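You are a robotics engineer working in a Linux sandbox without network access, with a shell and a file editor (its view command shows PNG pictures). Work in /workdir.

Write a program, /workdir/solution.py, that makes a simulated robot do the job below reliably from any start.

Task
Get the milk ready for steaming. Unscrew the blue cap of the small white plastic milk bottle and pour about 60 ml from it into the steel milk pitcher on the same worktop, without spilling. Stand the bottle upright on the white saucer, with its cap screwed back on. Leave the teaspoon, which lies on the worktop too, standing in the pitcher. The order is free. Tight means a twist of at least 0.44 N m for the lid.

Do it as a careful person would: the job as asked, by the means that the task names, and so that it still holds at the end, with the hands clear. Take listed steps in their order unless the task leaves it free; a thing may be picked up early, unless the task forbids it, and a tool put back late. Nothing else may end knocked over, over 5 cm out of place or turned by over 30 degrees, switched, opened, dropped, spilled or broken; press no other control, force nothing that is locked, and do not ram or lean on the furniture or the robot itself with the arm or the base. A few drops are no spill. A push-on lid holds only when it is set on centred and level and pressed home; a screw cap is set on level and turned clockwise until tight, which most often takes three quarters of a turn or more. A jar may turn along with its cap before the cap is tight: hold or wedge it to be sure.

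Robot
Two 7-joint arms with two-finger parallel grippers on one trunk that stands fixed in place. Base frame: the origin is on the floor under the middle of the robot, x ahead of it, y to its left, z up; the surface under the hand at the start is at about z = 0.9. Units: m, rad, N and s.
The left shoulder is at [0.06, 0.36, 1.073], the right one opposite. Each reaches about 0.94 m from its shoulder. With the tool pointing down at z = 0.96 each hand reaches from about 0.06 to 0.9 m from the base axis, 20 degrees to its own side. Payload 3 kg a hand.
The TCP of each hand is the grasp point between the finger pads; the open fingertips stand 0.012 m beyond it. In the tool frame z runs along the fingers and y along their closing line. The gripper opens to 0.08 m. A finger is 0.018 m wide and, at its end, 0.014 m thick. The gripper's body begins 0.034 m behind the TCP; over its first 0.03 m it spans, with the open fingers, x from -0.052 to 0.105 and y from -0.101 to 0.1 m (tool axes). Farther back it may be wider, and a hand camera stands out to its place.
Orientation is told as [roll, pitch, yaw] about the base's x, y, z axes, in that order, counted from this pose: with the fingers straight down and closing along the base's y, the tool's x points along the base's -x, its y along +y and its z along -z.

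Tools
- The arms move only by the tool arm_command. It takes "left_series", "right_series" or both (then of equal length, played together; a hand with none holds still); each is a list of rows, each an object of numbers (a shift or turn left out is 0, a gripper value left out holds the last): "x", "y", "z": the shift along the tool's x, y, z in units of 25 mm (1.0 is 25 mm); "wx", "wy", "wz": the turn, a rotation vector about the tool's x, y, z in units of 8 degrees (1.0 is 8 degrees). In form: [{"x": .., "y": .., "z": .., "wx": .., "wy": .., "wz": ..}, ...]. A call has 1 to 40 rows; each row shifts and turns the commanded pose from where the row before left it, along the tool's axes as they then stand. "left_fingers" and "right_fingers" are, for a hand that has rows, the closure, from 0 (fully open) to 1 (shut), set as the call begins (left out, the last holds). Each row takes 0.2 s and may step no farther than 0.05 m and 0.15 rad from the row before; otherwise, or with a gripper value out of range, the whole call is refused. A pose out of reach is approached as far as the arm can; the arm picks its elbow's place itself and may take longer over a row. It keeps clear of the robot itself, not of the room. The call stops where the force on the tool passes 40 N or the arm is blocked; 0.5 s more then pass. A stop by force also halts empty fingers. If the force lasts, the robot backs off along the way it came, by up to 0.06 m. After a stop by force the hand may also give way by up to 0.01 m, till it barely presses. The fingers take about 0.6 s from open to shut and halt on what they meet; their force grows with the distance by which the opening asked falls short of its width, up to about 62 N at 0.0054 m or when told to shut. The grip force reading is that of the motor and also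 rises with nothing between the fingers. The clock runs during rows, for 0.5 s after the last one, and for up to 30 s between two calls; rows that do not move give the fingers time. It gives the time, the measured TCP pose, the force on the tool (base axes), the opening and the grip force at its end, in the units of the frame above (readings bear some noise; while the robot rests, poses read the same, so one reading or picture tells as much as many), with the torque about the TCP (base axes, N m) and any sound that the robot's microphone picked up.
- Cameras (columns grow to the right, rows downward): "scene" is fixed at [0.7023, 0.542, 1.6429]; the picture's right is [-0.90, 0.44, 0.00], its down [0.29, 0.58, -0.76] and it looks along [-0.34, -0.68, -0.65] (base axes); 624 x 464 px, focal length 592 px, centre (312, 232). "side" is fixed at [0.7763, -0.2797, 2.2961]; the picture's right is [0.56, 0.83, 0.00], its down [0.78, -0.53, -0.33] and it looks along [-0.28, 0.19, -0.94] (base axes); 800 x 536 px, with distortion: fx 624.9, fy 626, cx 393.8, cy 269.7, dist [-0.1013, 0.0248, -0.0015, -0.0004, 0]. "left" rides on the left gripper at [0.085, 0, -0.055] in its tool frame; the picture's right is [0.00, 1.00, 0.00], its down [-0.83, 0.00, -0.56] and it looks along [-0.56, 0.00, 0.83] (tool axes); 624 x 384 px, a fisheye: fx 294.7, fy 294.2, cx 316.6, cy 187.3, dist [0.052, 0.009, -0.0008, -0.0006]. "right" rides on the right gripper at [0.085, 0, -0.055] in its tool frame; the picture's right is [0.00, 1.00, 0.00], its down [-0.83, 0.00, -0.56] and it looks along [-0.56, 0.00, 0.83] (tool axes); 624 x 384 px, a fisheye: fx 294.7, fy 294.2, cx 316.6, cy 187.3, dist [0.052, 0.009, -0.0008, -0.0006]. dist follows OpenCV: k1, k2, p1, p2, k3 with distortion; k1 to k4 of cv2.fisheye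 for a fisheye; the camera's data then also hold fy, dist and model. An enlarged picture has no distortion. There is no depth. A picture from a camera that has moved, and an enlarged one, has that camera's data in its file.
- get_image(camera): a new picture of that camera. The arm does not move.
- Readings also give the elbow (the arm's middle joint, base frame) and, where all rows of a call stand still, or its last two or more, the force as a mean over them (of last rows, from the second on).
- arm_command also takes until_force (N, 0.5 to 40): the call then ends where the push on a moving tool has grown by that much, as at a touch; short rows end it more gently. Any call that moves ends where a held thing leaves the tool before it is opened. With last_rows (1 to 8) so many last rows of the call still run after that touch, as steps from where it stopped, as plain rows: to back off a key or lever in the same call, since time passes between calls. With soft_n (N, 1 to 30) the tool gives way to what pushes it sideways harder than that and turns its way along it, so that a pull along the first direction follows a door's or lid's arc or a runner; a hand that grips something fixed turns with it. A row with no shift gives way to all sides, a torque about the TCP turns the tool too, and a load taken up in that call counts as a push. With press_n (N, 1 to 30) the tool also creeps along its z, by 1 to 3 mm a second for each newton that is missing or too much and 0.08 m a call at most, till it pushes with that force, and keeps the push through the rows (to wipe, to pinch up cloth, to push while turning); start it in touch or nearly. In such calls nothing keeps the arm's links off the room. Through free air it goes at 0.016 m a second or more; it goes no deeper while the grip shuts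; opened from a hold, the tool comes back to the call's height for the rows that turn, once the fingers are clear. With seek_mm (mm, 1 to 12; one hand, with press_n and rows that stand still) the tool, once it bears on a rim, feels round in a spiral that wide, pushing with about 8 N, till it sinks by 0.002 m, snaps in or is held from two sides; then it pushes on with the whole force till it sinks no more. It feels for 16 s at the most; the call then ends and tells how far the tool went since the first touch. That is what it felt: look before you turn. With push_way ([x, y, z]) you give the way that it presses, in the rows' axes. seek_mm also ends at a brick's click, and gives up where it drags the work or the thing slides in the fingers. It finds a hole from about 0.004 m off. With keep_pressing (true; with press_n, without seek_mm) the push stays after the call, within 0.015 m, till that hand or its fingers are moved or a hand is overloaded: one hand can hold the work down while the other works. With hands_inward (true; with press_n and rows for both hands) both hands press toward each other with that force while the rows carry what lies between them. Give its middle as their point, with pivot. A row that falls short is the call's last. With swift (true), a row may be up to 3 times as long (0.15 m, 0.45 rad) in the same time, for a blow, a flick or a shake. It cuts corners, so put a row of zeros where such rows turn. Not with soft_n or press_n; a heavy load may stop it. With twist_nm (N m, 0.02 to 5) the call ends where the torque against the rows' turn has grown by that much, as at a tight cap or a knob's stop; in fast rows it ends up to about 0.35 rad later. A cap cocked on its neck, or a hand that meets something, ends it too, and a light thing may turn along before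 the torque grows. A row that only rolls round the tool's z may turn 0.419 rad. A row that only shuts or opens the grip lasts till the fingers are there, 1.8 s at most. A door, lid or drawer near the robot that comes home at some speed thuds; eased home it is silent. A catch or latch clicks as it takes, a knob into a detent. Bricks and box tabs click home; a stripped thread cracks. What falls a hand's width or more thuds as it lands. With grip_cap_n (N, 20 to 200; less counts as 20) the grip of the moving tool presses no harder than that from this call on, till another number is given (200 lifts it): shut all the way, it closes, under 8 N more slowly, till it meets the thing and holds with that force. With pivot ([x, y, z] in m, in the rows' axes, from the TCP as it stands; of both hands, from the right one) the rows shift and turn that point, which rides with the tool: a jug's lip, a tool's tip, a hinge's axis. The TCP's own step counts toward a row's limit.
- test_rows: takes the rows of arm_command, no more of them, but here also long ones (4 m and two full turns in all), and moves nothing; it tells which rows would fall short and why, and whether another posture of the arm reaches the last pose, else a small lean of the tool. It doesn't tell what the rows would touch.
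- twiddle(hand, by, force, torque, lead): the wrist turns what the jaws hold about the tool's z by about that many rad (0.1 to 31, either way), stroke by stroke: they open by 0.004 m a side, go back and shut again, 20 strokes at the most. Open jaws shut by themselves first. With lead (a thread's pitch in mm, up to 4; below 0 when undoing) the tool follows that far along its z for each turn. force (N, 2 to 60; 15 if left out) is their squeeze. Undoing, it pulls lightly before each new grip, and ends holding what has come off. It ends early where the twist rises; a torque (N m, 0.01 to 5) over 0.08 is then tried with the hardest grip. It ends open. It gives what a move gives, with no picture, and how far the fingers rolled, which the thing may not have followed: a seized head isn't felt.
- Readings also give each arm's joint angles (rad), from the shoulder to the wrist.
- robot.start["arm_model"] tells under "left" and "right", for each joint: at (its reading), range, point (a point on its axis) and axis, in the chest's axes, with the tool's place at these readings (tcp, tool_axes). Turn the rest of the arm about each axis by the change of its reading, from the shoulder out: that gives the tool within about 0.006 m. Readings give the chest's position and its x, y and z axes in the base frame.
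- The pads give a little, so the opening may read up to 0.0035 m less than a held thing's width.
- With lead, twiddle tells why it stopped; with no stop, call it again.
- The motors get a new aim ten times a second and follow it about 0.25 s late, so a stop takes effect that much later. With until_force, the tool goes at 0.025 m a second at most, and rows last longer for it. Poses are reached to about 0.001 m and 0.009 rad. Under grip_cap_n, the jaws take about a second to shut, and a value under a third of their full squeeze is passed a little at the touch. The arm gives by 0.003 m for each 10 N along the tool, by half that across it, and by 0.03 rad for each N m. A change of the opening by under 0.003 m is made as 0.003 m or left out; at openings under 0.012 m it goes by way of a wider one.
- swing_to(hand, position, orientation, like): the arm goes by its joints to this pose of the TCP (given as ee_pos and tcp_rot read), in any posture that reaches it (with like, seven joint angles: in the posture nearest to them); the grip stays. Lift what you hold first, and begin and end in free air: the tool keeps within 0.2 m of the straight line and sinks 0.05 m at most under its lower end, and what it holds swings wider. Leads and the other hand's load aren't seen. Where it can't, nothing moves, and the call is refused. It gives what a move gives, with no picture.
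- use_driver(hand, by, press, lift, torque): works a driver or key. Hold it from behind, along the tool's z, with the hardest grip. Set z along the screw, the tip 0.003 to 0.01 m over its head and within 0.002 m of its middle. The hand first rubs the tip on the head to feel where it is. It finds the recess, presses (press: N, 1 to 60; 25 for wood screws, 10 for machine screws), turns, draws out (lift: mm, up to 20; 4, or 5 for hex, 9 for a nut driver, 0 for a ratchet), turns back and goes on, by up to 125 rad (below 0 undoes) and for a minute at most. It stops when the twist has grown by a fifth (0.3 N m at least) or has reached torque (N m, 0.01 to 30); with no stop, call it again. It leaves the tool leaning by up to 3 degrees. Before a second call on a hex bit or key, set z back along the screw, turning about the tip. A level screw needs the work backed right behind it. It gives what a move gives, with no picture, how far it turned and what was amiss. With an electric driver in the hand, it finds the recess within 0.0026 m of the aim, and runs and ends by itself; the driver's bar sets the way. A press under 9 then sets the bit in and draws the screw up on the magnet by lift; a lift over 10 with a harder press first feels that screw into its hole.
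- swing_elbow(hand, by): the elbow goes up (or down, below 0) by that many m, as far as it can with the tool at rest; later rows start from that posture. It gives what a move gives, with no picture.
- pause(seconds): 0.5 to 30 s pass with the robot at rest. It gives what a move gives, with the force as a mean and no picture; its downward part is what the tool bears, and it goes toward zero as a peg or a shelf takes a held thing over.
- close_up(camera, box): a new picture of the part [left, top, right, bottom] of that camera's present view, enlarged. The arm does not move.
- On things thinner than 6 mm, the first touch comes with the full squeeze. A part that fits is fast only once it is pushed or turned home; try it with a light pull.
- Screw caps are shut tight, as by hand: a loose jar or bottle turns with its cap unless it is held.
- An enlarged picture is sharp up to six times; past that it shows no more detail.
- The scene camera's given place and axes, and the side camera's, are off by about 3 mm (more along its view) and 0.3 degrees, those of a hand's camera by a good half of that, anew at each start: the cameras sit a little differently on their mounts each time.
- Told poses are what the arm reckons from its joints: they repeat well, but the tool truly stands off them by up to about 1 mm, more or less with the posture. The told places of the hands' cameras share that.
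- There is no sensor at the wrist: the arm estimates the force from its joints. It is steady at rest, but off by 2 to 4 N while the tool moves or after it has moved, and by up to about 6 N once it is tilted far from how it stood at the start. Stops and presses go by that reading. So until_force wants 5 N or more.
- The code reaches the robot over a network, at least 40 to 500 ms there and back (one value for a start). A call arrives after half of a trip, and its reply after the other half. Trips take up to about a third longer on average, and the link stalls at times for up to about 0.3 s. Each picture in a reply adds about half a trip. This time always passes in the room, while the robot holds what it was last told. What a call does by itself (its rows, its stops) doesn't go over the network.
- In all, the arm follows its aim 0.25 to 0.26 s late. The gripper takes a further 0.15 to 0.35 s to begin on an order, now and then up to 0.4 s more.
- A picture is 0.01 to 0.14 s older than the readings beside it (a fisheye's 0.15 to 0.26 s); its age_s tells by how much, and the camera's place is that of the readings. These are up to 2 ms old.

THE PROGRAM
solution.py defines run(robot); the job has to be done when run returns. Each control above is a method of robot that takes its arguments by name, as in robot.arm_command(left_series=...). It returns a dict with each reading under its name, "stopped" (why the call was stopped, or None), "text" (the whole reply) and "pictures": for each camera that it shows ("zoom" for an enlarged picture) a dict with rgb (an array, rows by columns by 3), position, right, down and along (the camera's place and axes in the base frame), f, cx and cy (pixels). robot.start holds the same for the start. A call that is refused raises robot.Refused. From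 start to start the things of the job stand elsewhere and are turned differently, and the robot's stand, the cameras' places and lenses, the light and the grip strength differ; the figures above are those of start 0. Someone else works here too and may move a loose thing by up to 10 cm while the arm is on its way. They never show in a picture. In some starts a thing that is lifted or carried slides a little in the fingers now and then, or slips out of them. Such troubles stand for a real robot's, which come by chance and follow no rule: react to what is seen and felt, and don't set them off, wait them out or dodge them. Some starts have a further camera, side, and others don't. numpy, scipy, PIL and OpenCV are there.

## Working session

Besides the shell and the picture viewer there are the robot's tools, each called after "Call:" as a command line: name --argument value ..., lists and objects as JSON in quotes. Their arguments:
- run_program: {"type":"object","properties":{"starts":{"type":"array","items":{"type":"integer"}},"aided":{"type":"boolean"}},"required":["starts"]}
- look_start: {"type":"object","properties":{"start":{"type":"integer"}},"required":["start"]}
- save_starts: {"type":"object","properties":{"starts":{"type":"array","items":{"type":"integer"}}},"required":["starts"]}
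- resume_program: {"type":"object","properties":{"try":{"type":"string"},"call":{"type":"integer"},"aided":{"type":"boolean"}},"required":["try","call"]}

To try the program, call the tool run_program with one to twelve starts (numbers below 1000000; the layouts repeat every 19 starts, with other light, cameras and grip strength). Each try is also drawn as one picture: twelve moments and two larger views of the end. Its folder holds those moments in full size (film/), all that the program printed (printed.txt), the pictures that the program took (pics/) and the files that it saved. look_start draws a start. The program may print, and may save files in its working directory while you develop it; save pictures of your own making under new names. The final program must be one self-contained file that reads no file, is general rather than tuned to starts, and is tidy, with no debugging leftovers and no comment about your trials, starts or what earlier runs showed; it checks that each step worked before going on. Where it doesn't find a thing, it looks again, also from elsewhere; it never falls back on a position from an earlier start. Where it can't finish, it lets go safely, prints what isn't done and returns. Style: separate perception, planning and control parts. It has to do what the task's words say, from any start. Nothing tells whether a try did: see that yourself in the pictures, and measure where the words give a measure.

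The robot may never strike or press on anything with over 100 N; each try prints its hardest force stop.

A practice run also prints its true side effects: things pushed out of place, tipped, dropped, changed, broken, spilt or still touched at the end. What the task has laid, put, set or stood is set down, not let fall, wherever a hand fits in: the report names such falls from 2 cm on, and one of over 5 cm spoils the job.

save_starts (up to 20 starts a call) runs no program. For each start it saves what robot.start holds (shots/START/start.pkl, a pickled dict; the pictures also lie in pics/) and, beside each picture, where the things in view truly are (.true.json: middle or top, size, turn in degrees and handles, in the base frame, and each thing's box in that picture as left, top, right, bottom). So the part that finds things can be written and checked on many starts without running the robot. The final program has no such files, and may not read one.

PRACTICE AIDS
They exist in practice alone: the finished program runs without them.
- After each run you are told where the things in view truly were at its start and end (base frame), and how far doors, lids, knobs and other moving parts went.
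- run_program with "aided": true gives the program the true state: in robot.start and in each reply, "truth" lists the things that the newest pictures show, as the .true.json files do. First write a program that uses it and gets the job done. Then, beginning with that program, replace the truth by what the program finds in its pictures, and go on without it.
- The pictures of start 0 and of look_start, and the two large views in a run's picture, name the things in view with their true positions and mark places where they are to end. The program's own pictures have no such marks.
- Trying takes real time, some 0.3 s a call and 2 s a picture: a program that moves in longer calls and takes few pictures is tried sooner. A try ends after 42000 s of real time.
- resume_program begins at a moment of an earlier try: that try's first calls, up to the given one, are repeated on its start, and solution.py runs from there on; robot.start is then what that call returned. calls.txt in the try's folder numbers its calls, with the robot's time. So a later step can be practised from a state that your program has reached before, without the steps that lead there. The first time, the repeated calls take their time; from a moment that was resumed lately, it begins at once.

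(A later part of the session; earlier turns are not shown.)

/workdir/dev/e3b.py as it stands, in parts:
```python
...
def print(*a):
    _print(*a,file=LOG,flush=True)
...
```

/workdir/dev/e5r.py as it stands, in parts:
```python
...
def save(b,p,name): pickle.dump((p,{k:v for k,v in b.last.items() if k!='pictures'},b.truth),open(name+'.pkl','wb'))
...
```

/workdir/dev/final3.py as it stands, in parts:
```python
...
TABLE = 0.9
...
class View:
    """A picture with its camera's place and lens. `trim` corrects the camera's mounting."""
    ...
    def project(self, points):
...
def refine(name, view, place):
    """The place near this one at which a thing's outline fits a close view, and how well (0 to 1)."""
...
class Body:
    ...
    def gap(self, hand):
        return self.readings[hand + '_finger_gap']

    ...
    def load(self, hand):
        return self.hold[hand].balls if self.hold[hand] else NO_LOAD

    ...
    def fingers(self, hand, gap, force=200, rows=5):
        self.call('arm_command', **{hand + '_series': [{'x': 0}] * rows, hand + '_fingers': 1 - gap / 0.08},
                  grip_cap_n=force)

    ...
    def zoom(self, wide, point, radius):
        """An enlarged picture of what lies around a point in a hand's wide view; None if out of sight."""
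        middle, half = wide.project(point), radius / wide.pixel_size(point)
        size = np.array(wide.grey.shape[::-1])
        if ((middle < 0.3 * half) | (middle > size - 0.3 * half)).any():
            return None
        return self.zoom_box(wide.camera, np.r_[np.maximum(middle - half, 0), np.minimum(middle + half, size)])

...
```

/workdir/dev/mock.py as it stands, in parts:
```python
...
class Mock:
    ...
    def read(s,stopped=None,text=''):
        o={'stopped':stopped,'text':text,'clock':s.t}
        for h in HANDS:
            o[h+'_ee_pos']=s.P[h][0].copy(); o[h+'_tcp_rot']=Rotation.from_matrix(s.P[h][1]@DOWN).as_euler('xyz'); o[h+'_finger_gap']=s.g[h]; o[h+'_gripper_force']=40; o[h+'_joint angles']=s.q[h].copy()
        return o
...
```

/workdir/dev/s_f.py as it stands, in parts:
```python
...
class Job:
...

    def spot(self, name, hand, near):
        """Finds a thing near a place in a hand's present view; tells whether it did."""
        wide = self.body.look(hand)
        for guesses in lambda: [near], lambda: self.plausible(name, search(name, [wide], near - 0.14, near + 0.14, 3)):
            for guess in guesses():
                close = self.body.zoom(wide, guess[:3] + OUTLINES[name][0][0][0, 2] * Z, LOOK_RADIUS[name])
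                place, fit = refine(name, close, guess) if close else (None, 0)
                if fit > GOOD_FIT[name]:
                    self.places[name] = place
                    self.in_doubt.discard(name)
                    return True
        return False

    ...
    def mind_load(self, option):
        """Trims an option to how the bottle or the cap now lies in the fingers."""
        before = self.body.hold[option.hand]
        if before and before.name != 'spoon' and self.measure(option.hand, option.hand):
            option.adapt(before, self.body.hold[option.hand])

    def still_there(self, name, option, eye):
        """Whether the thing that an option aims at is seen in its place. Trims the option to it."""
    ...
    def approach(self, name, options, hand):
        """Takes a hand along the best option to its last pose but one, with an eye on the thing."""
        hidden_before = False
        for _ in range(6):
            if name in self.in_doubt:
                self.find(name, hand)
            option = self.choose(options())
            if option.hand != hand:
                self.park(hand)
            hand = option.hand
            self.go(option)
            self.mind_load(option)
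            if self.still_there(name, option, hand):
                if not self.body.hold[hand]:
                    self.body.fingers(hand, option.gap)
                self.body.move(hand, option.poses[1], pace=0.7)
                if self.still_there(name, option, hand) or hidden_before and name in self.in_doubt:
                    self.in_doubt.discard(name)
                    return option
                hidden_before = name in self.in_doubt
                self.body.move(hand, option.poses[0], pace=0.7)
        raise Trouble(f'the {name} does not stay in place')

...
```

View /workdir/dev/out/a.png

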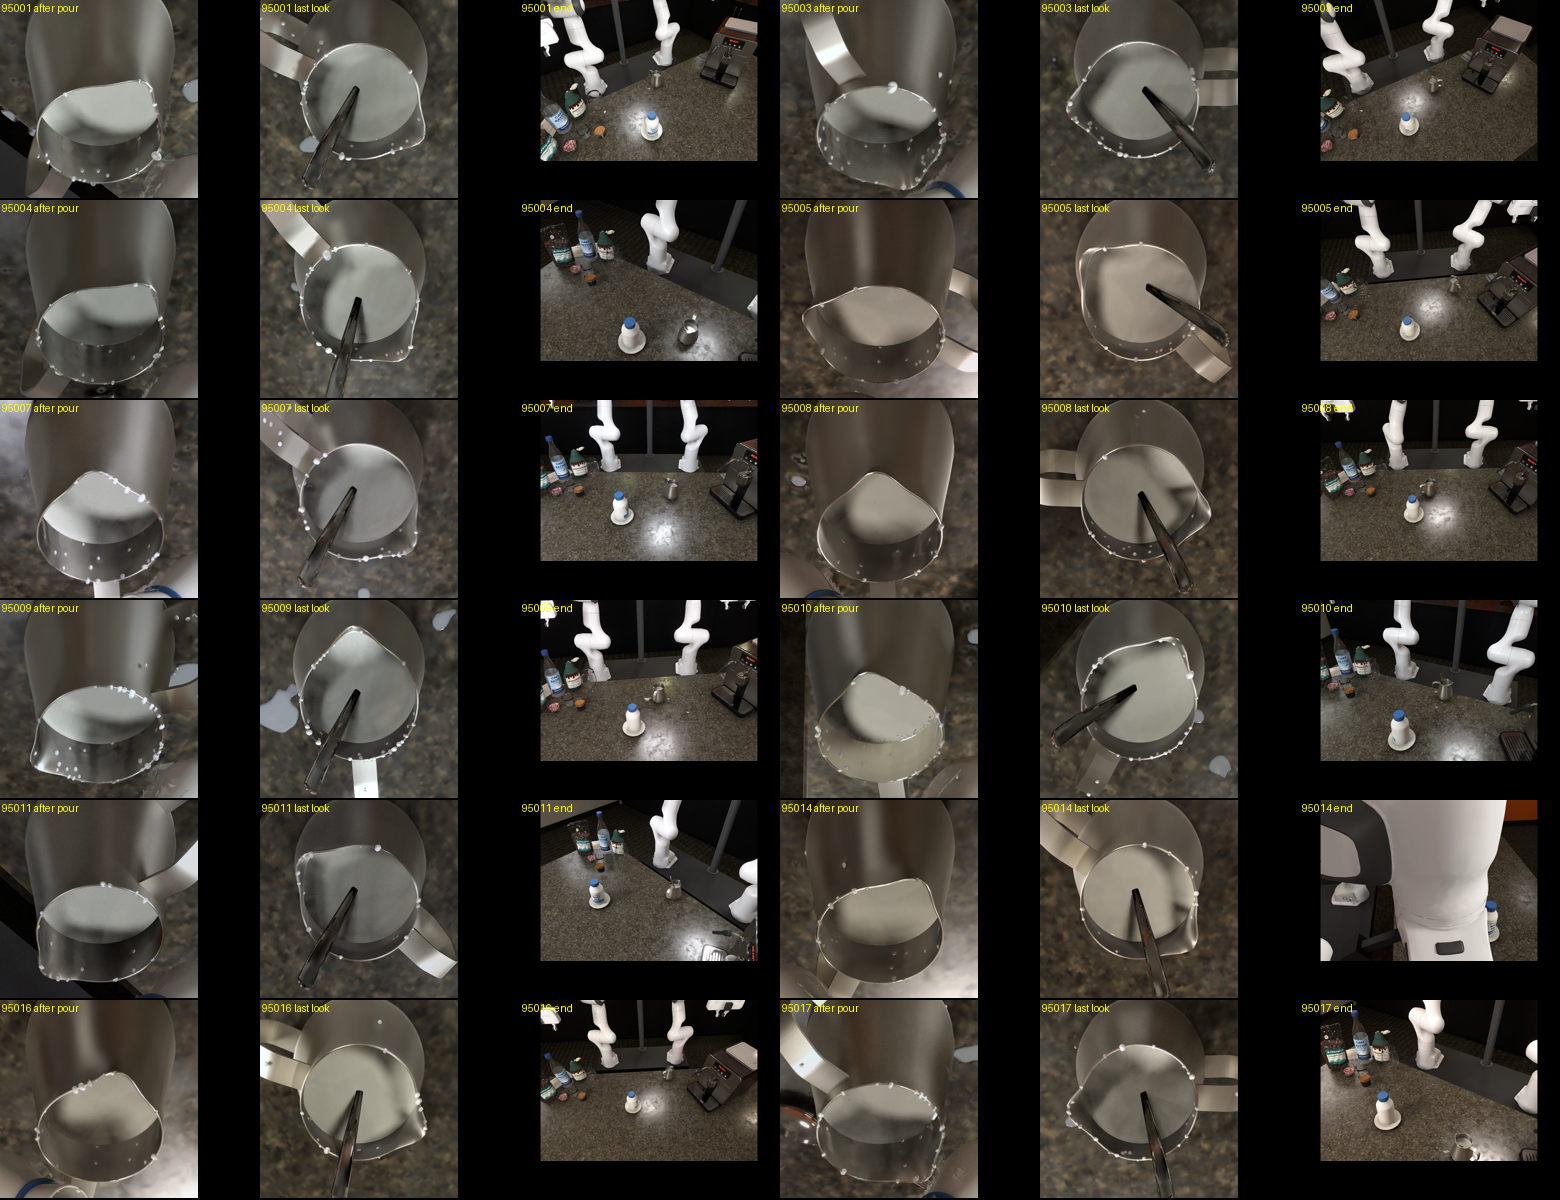

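```bash
cd /workdir/dev; cat slips2.py | head -40; for s in 95004 95007 95008; do echo == $s; grep -n "pause\|twiddle" ../runs/035_start$s/calls.txt | cut -d: -f2 | tr '\n' ';'; echo; ls ../runs/035_start$s ../runs/035_start$s/film | tr '\n' ' '; echo; done
```

```text
import glob,re,numpy as np
n=0
for f in sorted(glob.glob('/workdir/runs/0*/log.txt')):
    L=open(f).read().split('\n'); full=any('survey' in l for l in L[:40]); n+=full; ev=[]
    for i,l in enumerate(L):
        if 'left the tool' in l and re.match(r'\d+ t=',l):
            T=[x.strip() for x in L[i+1:i+40] if x.strip().startswith('T ') and 'lid' not in x][:1]
            m=re.search(r'\| ([lr]) (\[[^\]]*\])',l); r=re.search(r'row (\d+)',l); k=re.search(r"(left|right): (\d+)",l)
            ev.append(f"{' '.join(l.split()[:3])} {m[1]}{m[2]} row {r and r[1]}/{k and k[2]} -> {T}")
    if ev: print(f.split('/')[3],*ev,sep='\n    ')
print(n)
== 95004
40 77.8 s pause;71 149.9 s twiddle;127 250.8 s twiddle;211 401.3 s pause;
../runs/035_start95004: calls.txt film film.png pics printed.txt solution.py  ../runs/035_start95004/film: 00_0s.png 01_19s.png 02_58s.png 03_78s.png 04_97s.png 05_126s.png 06_160s.png 07_192s.png 08_251s.png 09_300s.png 10_353s.png 11_407s.png 
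== 95007
48 122.0 s twiddle;111 230.0 s twiddle;202 388.1 s pause;274 476.8 s pause;345 565.5 s pause;386 654.4 s pause;
../runs/035_start95007: calls.txt film film.png pics printed.txt solution.py  ../runs/035_start95007/film: 00_0s.png 01_24s.png 02_67s.png 03_98s.png 04_145s.png 05_172s.png 06_242s.png 07_288s.png 08_364s.png 09_456s.png 10_544s.png 11_660s.png 
== 95008
48 116.6 s twiddle;107 210.2 s twiddle;119 242.3 s twiddle;150 306.3 s pause;244 470.3 s pause;
../runs/035_start95008: calls.txt film film.png pics printed.txt solution.py  ../runs/035_start95008/film: 00_0s.png 01_22s.png 02_61s.png 03_86s.png 04_123s.png 05_148s.png 06_210s.png 07_262s.png 08_308s.png 09_364s.png 10_429s.png 11_478s.png 
```

View /workdir/dev/out/c.png

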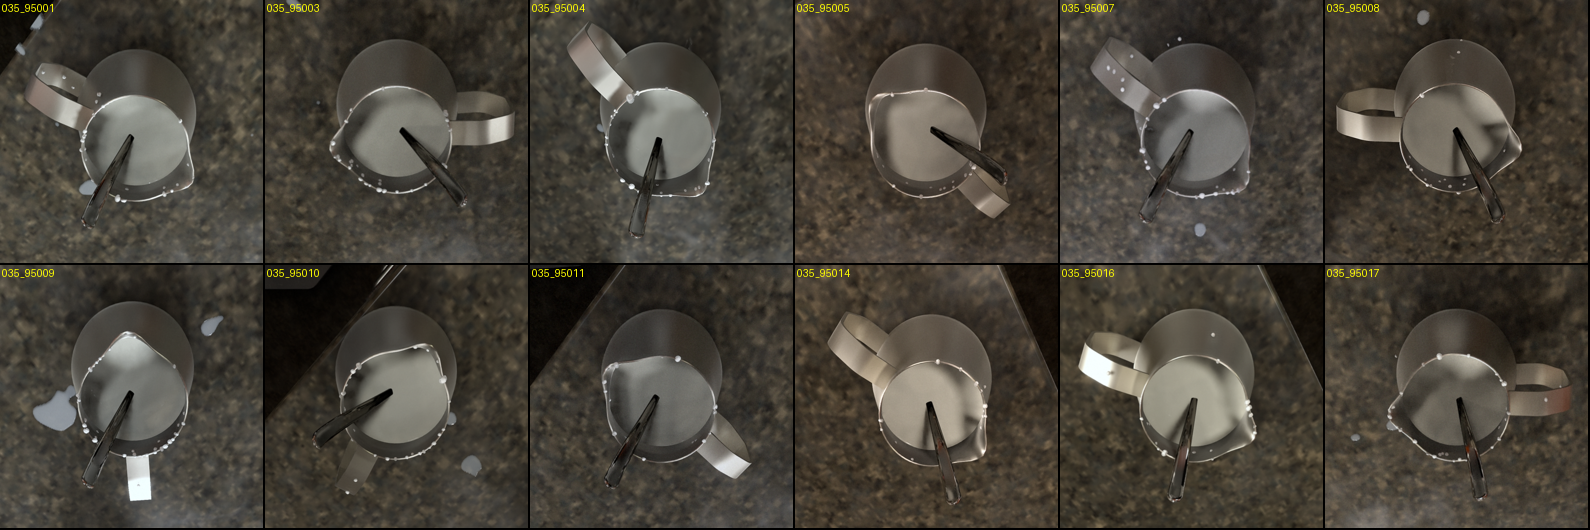

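```bash
cd /workdir/dev; python3 - <<'E'
import glob,json,os
from PIL import Image, ImageDraw
def sheet(run,lo,hi,name,step=1,cols=6):
    fs=[f for f in sorted(glob.glob(f'/workdir/runs/{run}/pics/*.png')) if lo<=int(os.path.basename(f)[:3])<=hi][::step]
    W=1596//cols; H=int(W*0.8)
    S=Image.new('RGB',(cols*W,-(-len(fs)//cols)*H))
    for n,f in enumerate(fs):
        im=Image.open(f).convert('RGB'); im.thumbnail((W-2,H-2)); ImageDraw.Draw(im).text((2,2),os.path.basename(f),fill='yellow'); S.paste(im,(n%cols*W,n//cols*H))
    S.save(name); print(len(fs))
sheet('035_start95004',30,70,'out/c.png')
sheet('035_start95008',160,215,'out/d.png')
sheet('035_start95007',205,470,'out/e.png',1,10)
E
sed -n 30,46p ../runs/035_start95004/calls.txt | tr '\n' ';'; echo; sed -n 136,165p ../runs/035_start95008/calls.txt | tr '\n' ';'; echo;  sed -n 180,388p ../runs/035_start95007/calls.txt | awk '{print $2,substr($4,1,5)}' | tr '\n' ';'
```

```text
14
20
102
30 62.6 s get_image;31 63.0 s close_up;32 66.9 s arm_command;33 70.4 s arm_command;34 72.1 s arm_command;35 72.3 s get_image;36 72.6 s close_up;37 73.0 s test_rows;38 73.5 s test_rows;39 75.6 s arm_command;40 77.8 s pause;41 79.7 s arm_command;42 80.0 s test_rows;43 81.5 s arm_command;44 81.7 s get_image;45 82.0 s close_up;46 82.3 s close_up;
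136 277.8 s arm_command;137 279.1 s arm_command;138 285.3 s arm_command;139 285.5 s test_rows;140 291.3 s arm_command;141 291.4 s get_image;142 291.5 s close_up;143 293.6 s arm_command;144 295.4 s arm_command;145 295.4 s get_image;146 295.6 s close_up;147 299.2 s arm_command;148 302.8 s arm_command;149 304.2 s arm_command;150 306.3 s pause;151 308.3 s arm_command;152 308.4 s test_rows;153 309.7 s arm_command;154 309.8 s get_image;155 309.9 s close_up;156 310.1 s test_rows;157 311.5 s arm_command;158 311.6 s get_image;159 311.7 s close_up;160 314.1 s arm_command;161 315.9 s arm_command;162 316.0 s get_image;163 316.1 s close_up;164 319.8 s arm_command;165 323.3 s arm_command;
342.3 arm_c;343.7 test_;344.1 test_;349.6 arm_c;351.1 arm_c;353.3 arm_c;355.3 arm_c;356.8 arm_c;364.0 arm_c;364.2 test_;364.5 test_;370.3 arm_c;370.6 get_i;370.9 close;372.8 arm_c;375.1 arm_c;375.2 get_i;375.6 close;379.9 arm_c;381.2 arm_c;384.1 arm_c;385.9 arm_c;388.1 pause;390.0 arm_c;396.5 arm_c;396.7 test_;401.2 arm_c;401.4 get_i;401.7 close;402.6 close;408.3 arm_c;408.6 test_;408.8 test_;414.7 arm_c;414.9 get_i;415.2 close;416.1 close;416.5 close;416.9 close;417.4 test_;421.3 arm_c;421.5 get_i;421.8 close;422.2 test_;426.1 arm_c;426.3 get_i;426.6 close;427.6 close;428.0 close;428.4 close;428.9 test_;432.8 arm_c;433.0 get_i;433.3 close;433.7 test_;437.6 arm_c;437.8 get_i;438.0 close;439.0 close;439.4 close;439.8 close;440.3 test_;444.2 arm_c;444.4 get_i;444.7 close;445.2 test_;449.1 arm_c;449.2 get_i;449.5 close;450.5 close;451.0 close;451.4 close;451.8 test_;455.7 arm_c;455.9 get_i;456.2 close;456.6 test_;460.5 arm_c;460.7 get_i;461.0 close;462.0 close;462.4 close;462.8 close;463.3 test_;467.1 arm_c;467.3 get_i;467.7 close;468.1 test_;472.0 arm_c;472.2 get_i;472.5 close;473.6 close;473.9 close;474.3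 close;476.8 pause;478.7 arm_c;484.4 arm_c;484.6 test_;489.3 arm_c;489.5 get_i;489.8 close;495.8 arm_c;496.0 test_;496.3 test_;502.2 arm_c;502.4 get_i;502.7 close;503.7 close;504.1 close;504.5 close;505.0 test_;508.9 arm_c;509.1 get_i;509.4 close;509.8 test_;513.8 arm_c;514.0 get_i;514.2 close;515.3 close;515.7 close;516.4 close;516.8 test_;520.7 arm_c;520.9 get_i;521.2 close;521.7 test_;525.6 arm_c;525.8 get_i;526.1 close;527.1 close;527.5 close;528.0 close;528.4 test_;532.3 arm_c;532.5 get_i;532.8 close;533.3 test_;537.2 arm_c;537.4 get_i;537.6 close;538.7 close;539.1 close;539.5 close;540.0 test_;543.9 arm_c;544.1 get_i;544.4 close;544.9 test_;548.8 arm_c;548.9 get_i;549.2 close;550.4 close;550.8 close;551.3 close;551.8 test_;555.7 arm_c;555.9 get_i;556.2 close;556.7 test_;560.6 arm_c;560.8 get_i;561.0 close;562.1 close;562.6 close;563.1 close;565.5 pause;567.4 arm_c;573.1 arm_c;573.4 test_;578.1 arm_c;578.3 get_i;578.6 close;584.5 arm_c;584.8 test_;585.0 test_;591.2 arm_c;591.5 get_i;591.7 close;594.0 arm_c;596.3 arm_c;596.5 get_i;596.8 close;601.0 arm_c;602.2 arm_c;605.2 arm_c;606.9 arm_c;607.4 test_;607.9 test_;615.2 arm_c;615.5 test_;621.8 arm_c;622.0 get_i;622.2 close;622.7 close;629.1 arm_c;631.9 arm_c;634.0 arm_c;637.3 arm_c;643.6 arm_c;645.3 arm_c;645.5 test_;650.8 arm_c;651.0 get_i;651.3 close;651.7 get_i;652.0 close;654.4 pause;656.3 arm_c;660.1 arm_c;
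```

View /workdir/dev/out/c.png

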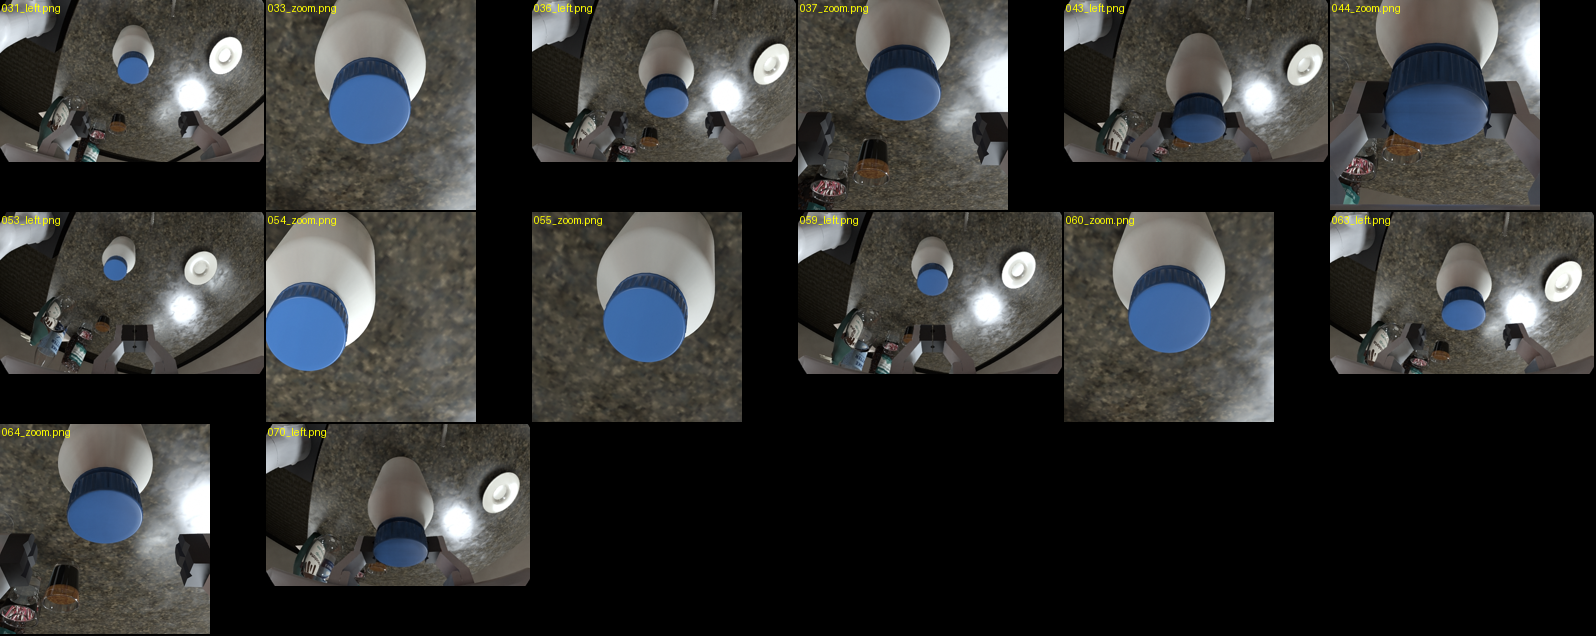

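View /workdir/dev/out/d.png

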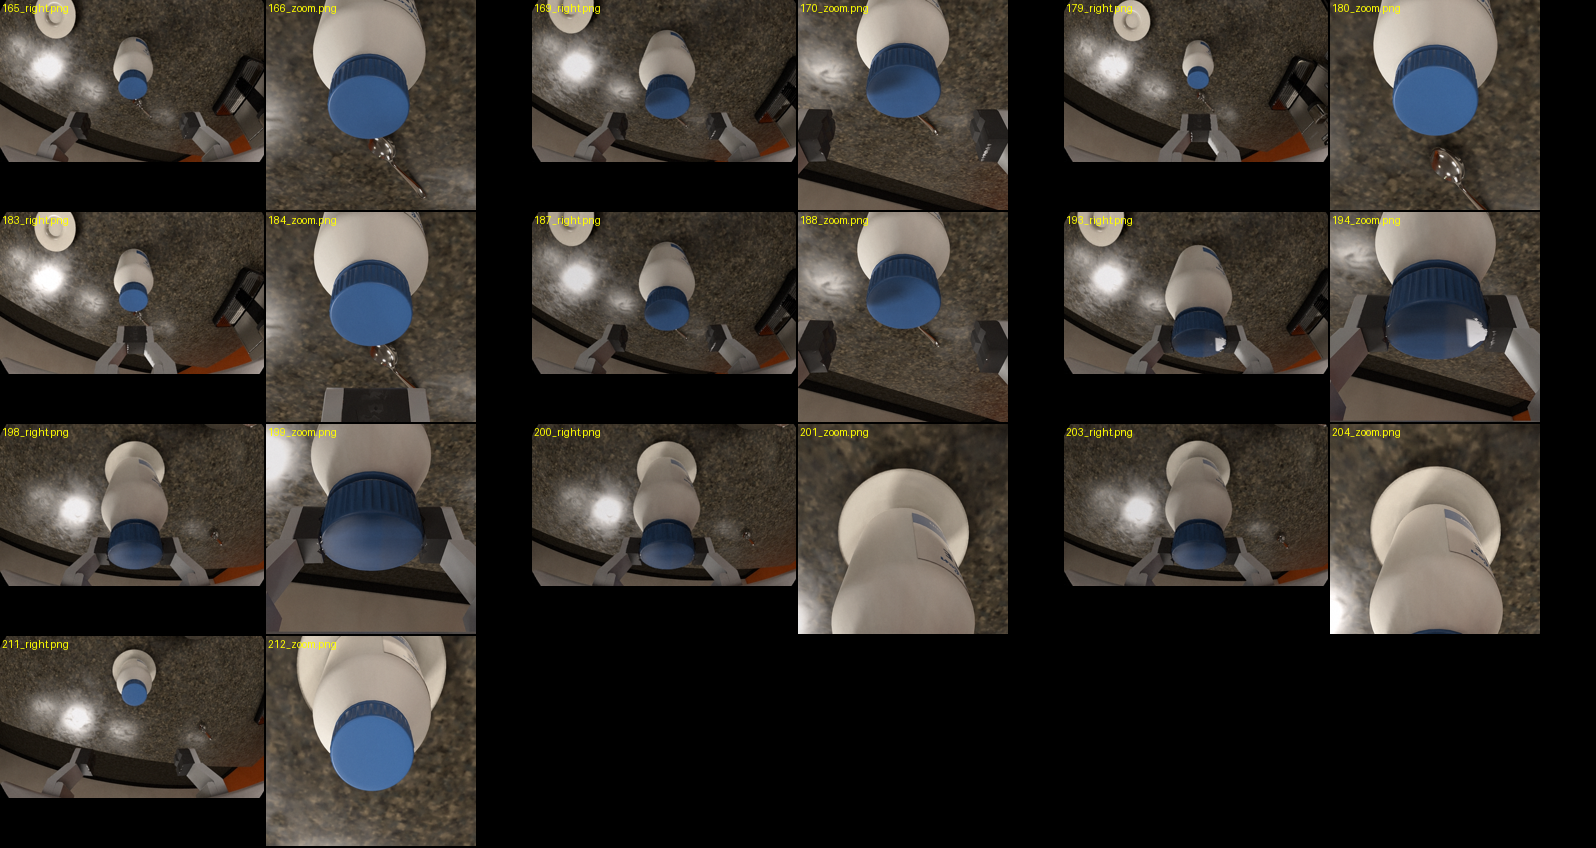

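View /workdir/dev/out/e.png

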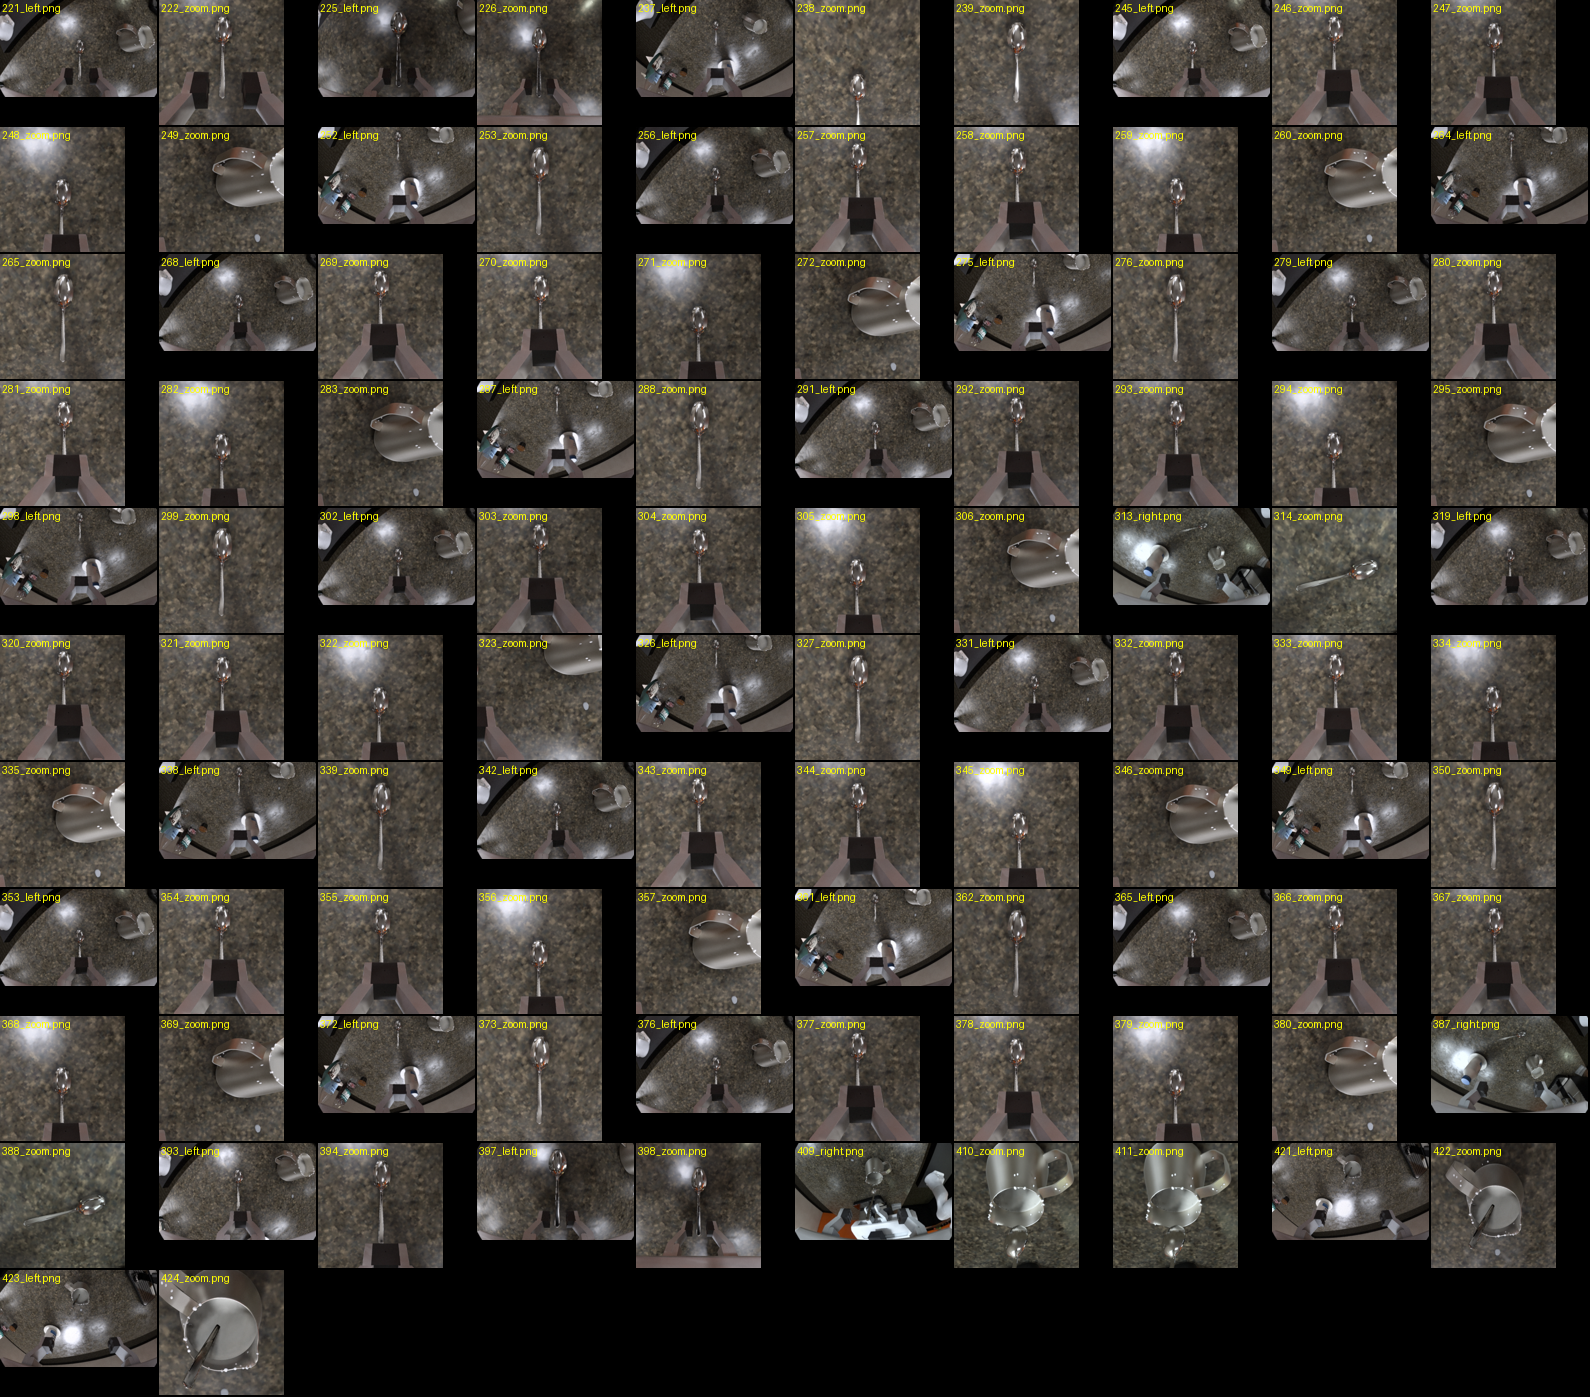

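```bash
cd /workdir/dev; python3 - <<'E'
s=open('s_f.py').read()
old="""            self.mind_load(option)
            if self.still_there(name, option, hand):
                if not self.body.hold[hand]:
"""
new="""            self.mind_load(option)
            self.clear_view(hand)
            if self.still_there(name, option, hand):
                if not self.body.hold[hand]:
"""
assert s.count(old)==1
s=s.replace(old,new)
old="""    def spot(self, name, hand, near):
"""
new='''    def clear_view(self, hand):
        """Opens an empty hand whose fingers would hide from its camera what lies before them."""
        if not self.body.hold[hand] and self.body.gap(hand) < 0.06:
            self.body.fingers(hand, 0.07)

    def spot(self, name, hand, near):
'''
assert s.count(old)==1
s=s.replace(old,new)
open('s_f.py','w').write(s)
E
cat sq.py; cat chk.py | head -50; ls ../runs/035_start95009/pics | grep png | sed -n 28,60p | tr '\n' ' '; sed -n 56,92p ../runs/035_start95009/calls.txt | tr '\n' ';'
```

```text
import glob,sys
from PIL import Image, ImageDraw
names=sys.argv[1:]; sheet=Image.new('RGB',(6*265,len(names)*265))
for r,k in enumerate(names):
    k,first=k.split(':'); fs=sorted(glob.glob(f'/workdir/runs/{k}/pics/*.png')); runs=[[]]
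    for f in fs:
        if f.endswith('zoom.png'): runs[-1].append(f)
        else: runs.append([])
    seq=max(runs,key=len)
    for n,f in enumerate(seq[int(first):int(first)+6]):
        im=Image.open(f).convert('RGB').resize((263,263)); ImageDraw.Draw(im).text((2,2),f'{k[9:]} {n+int(first)}',fill='yellow'); sheet.paste(im,(n*265,r*265))
sheet.save('out/c.png')
import glob,json,os,sys
for f in 'abc': exec(open(f'/workdir/dev/s_{f}.py').read())
from PIL import Image, ImageDraw
def view(f):
    p=json.load(open(f[:-3]+'json')); p['rgb']=np.array(Image.open(f).convert('RGB')); return View(p,'left',np.zeros(6))
ds=sorted(glob.glob(f'/workdir/runs/{sys.argv[1]}_start*')); sheet=Image.new('RGB',(6*260,6*200))
for n,d in enumerate(ds):
    s=d.split('start')[-1]; fs=sorted(glob.glob(d+'/pics/*.png')); runs=[[]]
    for f in fs:
        if f.endswith('zoom.png'): runs[-1].append(f)
        else: runs.append([])
    seq=max(runs,key=len); v=view(seq[0]); h,w=v.grey.shape
    ray=v.axes@[(w/2-v.picture['cx'])/v.picture['f'],(h/2-v.picture['cy'])/v.picture['f'],1]; p=v.position+ray*(TABLE+.07-v.position[2])/ray[2]
    place,fit=max((refine('pitcher',v,np.r_[p[:2],TABLE,a]) for a in (0,1.57,3.14,-1.57)),key=lambda r:r[1]); place,fit=refine('pitcher',v,place)
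    R=np.array([milk_level(view(f),place,.025,.08) for f in seq]); hs=R[:,0]; h0=np.median(hs[:3])
    print(s,f'rim fit {fit:.2f} level {h0*1e3:.1f} -> {hs[-1]*1e3:.1f} mm  poured {milk_below(hs[-1])-milk_below(h0):.1f} ml  min fit {R[:,1].min():.2f} n {len(seq)} twiddles',open(d+'/calls.txt').read().count('twiddle'),open(d+'/printed.txt').read().strip().replace('\n',' / '))
    last=[f for f in fs if f.endswith('zoom.png')][-1]
    for k,(f,t) in enumerate(((seq[-1],'after pour'),(last,'last look'),(sorted(glob.glob(d+'/film/*.png'))[-1],'end'))):
        im=Image.open(f).convert('RGB'); im.thumbnail((258,198)); ImageDraw.Draw(im).text((2,2),f'{s} {t}',fill='yellow'); sheet.paste(im,((n%2*3+k)*260,n//2*200))
sheet.save('out/a.png')
050_zoom.png 065_left.png 066_zoom.png 067_left.png 068_zoom.png 076_left.png 077_zoom.png 079_left.png 080_zoom.png 081_left.png 082_zoom.png 085_zoom.png 087_zoom.png 089_zoom.png 091_zoom.png 093_zoom.png 095_zoom.png 098_zoom.png 100_zoom.png 102_zoom.png 104_zoom.png 112_left.png 113_zoom.png 114_left.png 115_zoom.png 117_left.png 118_zoom.png 119_left.png 120_zoom.png 127_left.png 128_zoom.png 139_left.png 140_zoom.png 56 133.5 s arm_command;57 134.6 s test_rows;58 136.5 s arm_command;59 137.0 s test_rows;60 145.2 s arm_command;61 145.5 s get_image;62 145.9 s close_up;63 149.2 s arm_command;64 149.5 s get_image;65 149.9 s close_up;66 150.3 s get_image;67 150.8 s close_up;68 153.0 s arm_command;69 153.2 s close_up;70 154.5 s arm_command;71 154.8 s close_up;72 156.1 s arm_command;73 156.4 s close_up;74 157.7 s arm_command;75 158.0 s close_up;76 159.3 s arm_command;77 159.6 s close_up;78 160.9 s arm_command;79 161.2 s close_up;80 162.5 s arm_command;81 162.7 s close_up;82 164.2 s arm_command;83 164.4 s close_up;84 165.7 s arm_command;85 166.0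 s close_up;86 169.1 s arm_command;87 169.4 s close_up;88 171.9 s arm_command;89 175.1 s arm_command;90 183.9 s arm_command;91 186.4 s arm_command;92 188.4 s arm_command;
```

```bash
cd /workdir/dev; python3 - <<'E'
from PIL import Image, ImageDraw
d='/workdir/runs/035_start95009/pics/'
fs=['081_left','089_zoom','091_zoom','093_zoom','095_zoom','098_zoom','100_zoom','102_zoom','104_zoom','112_left']
S=Image.new('RGB',(1600,640))
for n,f in enumerate(fs):
    im=Image.open(d+f+'.png').convert('RGB'); im.thumbnail((318,318)); ImageDraw.Draw(im).text((2,2),f,fill='yellow'); S.paste(im,(n%5*320,n//5*320))
S.save('out/c.png')
E
cat > pm.py <<'E'
import glob,json,os,sys
for f in 'abc': exec(open(f'/workdir/dev/s_{f}.py').read())
from PIL import Image
def view(f):
    p=json.load(open(f[:-3]+'json')); p['rgb']=np.array(Image.open(f).convert('RGB')); return View(p,'left',np.zeros(6))
d,x,y,a=sys.argv[1],*map(float,sys.argv[2:5]); P=np.array([x,y,TABLE,np.radians(a)])
for f in sorted(glob.glob(f'/workdir/runs/{d}/pics/*zoom.png')):
    v=view(f); h,w=v.grey.shape; c=v.project(P[:3]+0.085*Z)
    if abs(c[0]-w/2)<w/6 and abs(c[1]-h/2)<h/4 and int(os.path.basename(f)[:3])>60:
        pl,fit=refine('pitcher',v,P); print(os.path.basename(f)[:3],np.round((pl-P)[:2]*1e3,1),round(fit,2),end=' | ')
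print()
E
python3 pm.py 035_start95008 0.543 -0.085 113; python3 pm.py 035_start95004 0.488 0.059 8;  python3 pm.py 035_start95003 0.437 0.116 -119; python3 pm.py 034_start76010 0.352 0.053 105
```

```text
074 [2.4 6.2] 0.04 | 078 [-7.6  5.8] 0.09 | 080 [-7.4  5.6] 0.08 | 082 [-7.4  5.6] 0.1 | 084 [-7.8  5.6] 0.09 | 086 [ 0.4 -5.8] 0.16 | 088 [-7.9  6.2] 0.09 | 090 [-8.4  8.7] 0.11 | 093 [-8.7  8.4] 0.14 | 095 [-6.7 10.2] 0.19 | 097 [-6.  7.] 0.11 | 099 [-6.6  9.9] 0.21 | 101 [-6.   8.7] 0.17 | 103 [-5.6  7.6] 0.12 | 106 [-7.6  4. ] 0.1 | 262 [-5.2 -3. ] 0.08 | 273 [-7.2 10.2] 0.38 | 275 [-7.2 10.2] 0.34 | 
102 [ 3.1 -1.9] 0.14 | 105 [ 3. -2.] 0.14 | 107 [ 3. -2.] 0.22 | 109 [ 3. -2.] 0.15 | 111 [ 3. -2.] 0.16 | 114 [ 2.9 -2. ] 0.14 | 116 [9.4 1.2] 0.27 | 118 [ 2.8 -1.7] 0.2 | 120 [ 0.6 -2.8] 0.14 | 122 [-1.6 -4. ] 0.13 | 124 [ 0.8 -2.2] 0.14 | 126 [ 0.6 -2.8] 0.17 | 129 [ 9.5 -0.4] 0.13 | 131 [-5.8 -7.2] 0.07 | 227 [8.2 5. ] 0.11 | 238 [8.7 4. ] 0.11 | 241 [ 0.1 -4. ] 0.11 | 
077 [ 6.2 -5.4] 0.09 | 080 [ 6.2 -5.4] 0.06 | 082 [ 6.4 -4.5] 0.05 | 085 [ 3.2 -3.6] 0.05 | 087 [ 6.4 -4.9] 0.05 | 089 [ 4.5 -4.4] 0.03 | 091 [ 3.6 -2.9] 0.04 | 093 [ 4.2 -4.2] 0.04 | 096 [ 2.9 -3.8] 0.06 | 098 [-1.6 -1.4] 0.06 | 100 [-1.6 -1.4] 0.06 | 102 [-1.6 -1. ] 0.06 | 104 [ 0.3 -2.3] 0.05 | 107 [ 2.  -3.2] 0.07 | 109 [-0.9 -2.2] 0.07 | 183 [ 0.4 -7.2] 0.03 | 184 [-5.  -7.4] 0.01 | 196 [ 1.2 -3.4] 0.04 | 220 [ 0.4 -6.6] 0.08 | 222 [ 0.4 -6.6] 0.09 | 
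075 [6.2 6.3] 0.06 | 079 [-0.8 -7.2] 0.11 | 081 [6.2 6. ] 0.05 | 083 [6. 6.] 0.06 | 085 [6.4 6.6] 0.06 | 087 [1.2 0.2] 0.11 | 090 [0.9 1.9] 0.14 | 092 [-5.8  8.5] 0.08 | 094 [5.8 8. ] 0.06 | 096 [5.8 7.9] 0.08 | 098 [-5.3  8.7] 0.08 | 100 [-5.8  7.8] 0.07 | 103 [4.  8.2] 0.04 | 175 [1.8 8. ] 0.1 | 176 [-1.8  8.4] 0.16 | 177 [-0.7 10.2] 0.16 | 187 [-6.  7.] 0.0 | 194 [-7.  7.] 0.06 | 208 [5.8 8. ] 0.05 | 210 [7.1 8.2] 0.07 | 
```

View /workdir/dev/out/c.png

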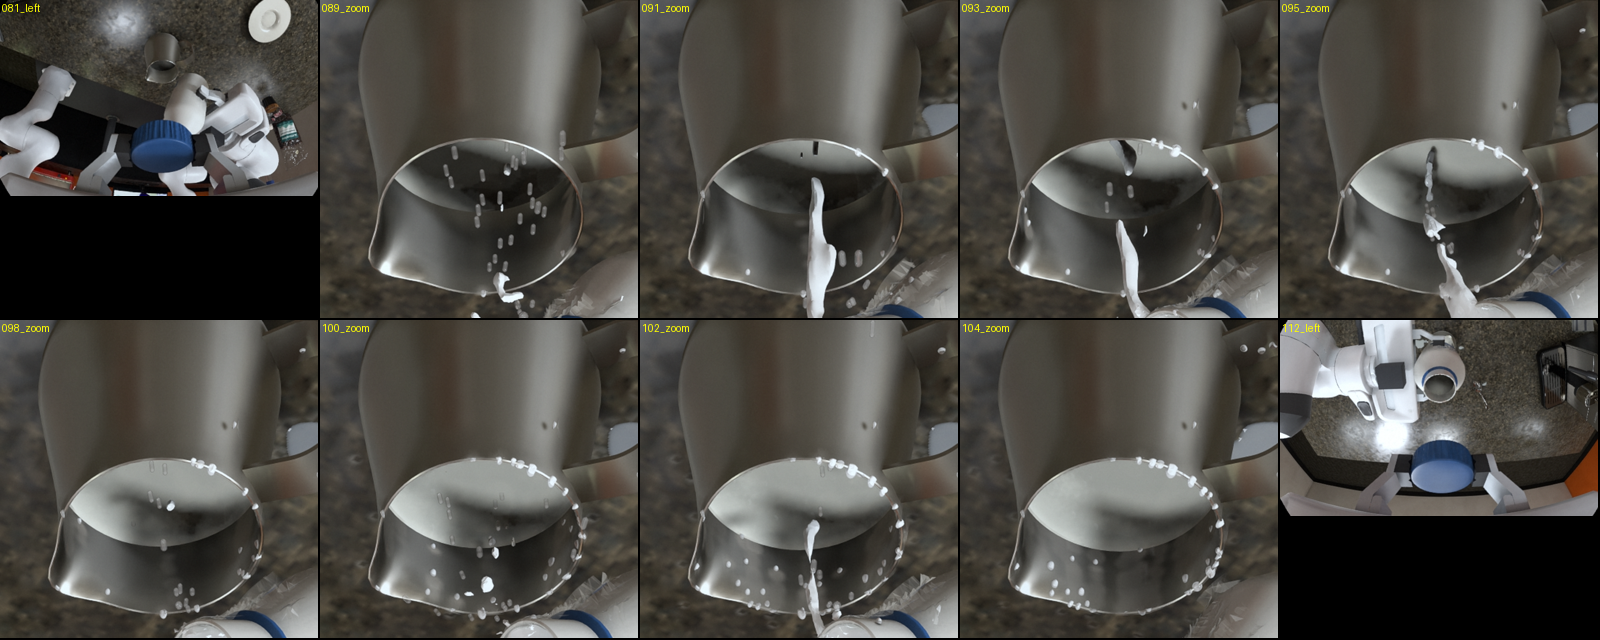

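```bash
cd /workdir/dev; cat > pm.py <<'E'
import glob,json,os,sys
for f in 'abc': exec(open(f'/workdir/dev/s_{f}.py').read())
from PIL import Image
def view(f):
    p=json.load(open(f[:-3]+'json')); p['rgb']=np.array(Image.open(f).convert('RGB')); return View(p,'left',np.zeros(6))
d=sys.argv[1]
for n in sys.argv[2:]:
    v=view(f'/workdir/runs/{d}/pics/{n}_zoom.png'); h,w=v.grey.shape; best=[]
    ray=v.axes@[(w/2-v.picture['cx'])/v.picture['f'],(h/2-v.picture['cy'])/v.picture['f'],1]
    for z in .07,.097:
        p=v.position+ray*(TABLE+z-v.position[2])/ray[2]
        best+=[refine('pitcher',v,np.r_[p[:2],TABLE,a]) for a in (0,1.57,3.14,-1.57)]
    pl,fit=refine('pitcher',v,max(best,key=lambda r:r[1])[0]); print(n,np.round(pl[:2]*1e3,1),round(np.degrees(pl[3])),round(fit,2),end=' | ')
print()
E
python3 pm.py 035_start95008 078 106 262 273 275; python3 pm.py 035_start95004 105 131 227 238 241;  python3 pm.py 035_start95003 080 109 183 184 196 220; python3 pm.py 034_start76010 081 103 175 176 194 208
python3 - <<'E'
from PIL import Image, ImageDraw
fs=['035_start95003/pics/183_zoom','035_start95003/pics/184_zoom','035_start95008/pics/262_zoom','035_start95008/pics/275_zoom','035_start95004/pics/227_zoom']
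S=Image.new('RGB',(1600,320))
for n,f in enumerate(fs):
    im=Image.open('/workdir/runs/'+f+'.png').convert('RGB'); im.thumbnail((318,318)); ImageDraw.Draw(im).text((2,2),f[9:],fill='yellow'); S.paste(im,(n%5*320,0))
S.save('out/c.png')
E
```

```text
078 [535.6 -70.8] 112 0.81 | 106 [535.8 -70.8] 112 0.83 | 262 [537.2 -69.9] 114 0.61 | 273 [536.1 -73.5] 113 0.59 | 275 [536.2 -73.5] 113 0.58 | 
105 [504.2  59.3] 9 0.79 | 131 [503.8  59.9] 8 0.67 | 227 [504.4  63.9] 5 0.42 | 238 [504.2  62.4] 6 0.56 | 241 [504.3  62.3] 6 0.61 | 
080 [426.8  99. ] -120 0.8 | 109 [426.8  98.4] -119 0.55 | 183 [426.1 100.2] -121 0.44 | 184 [426.1 100.3] -120 0.43 | 196 [430.1  98.1] 157 0.19 | 220 [431.4 100.1] -117 0.56 | 
081 [348.  70.] 105 0.76 | 103 [347.9  70. ] 104 0.67 | 175 [351.1  65.9] 96 0.32 | 176 [351.1  65.7] 96 0.31 | 194 [348.   70.5] 102 0.46 | 208 [347.3  70.3] 104 0.49 | 
```

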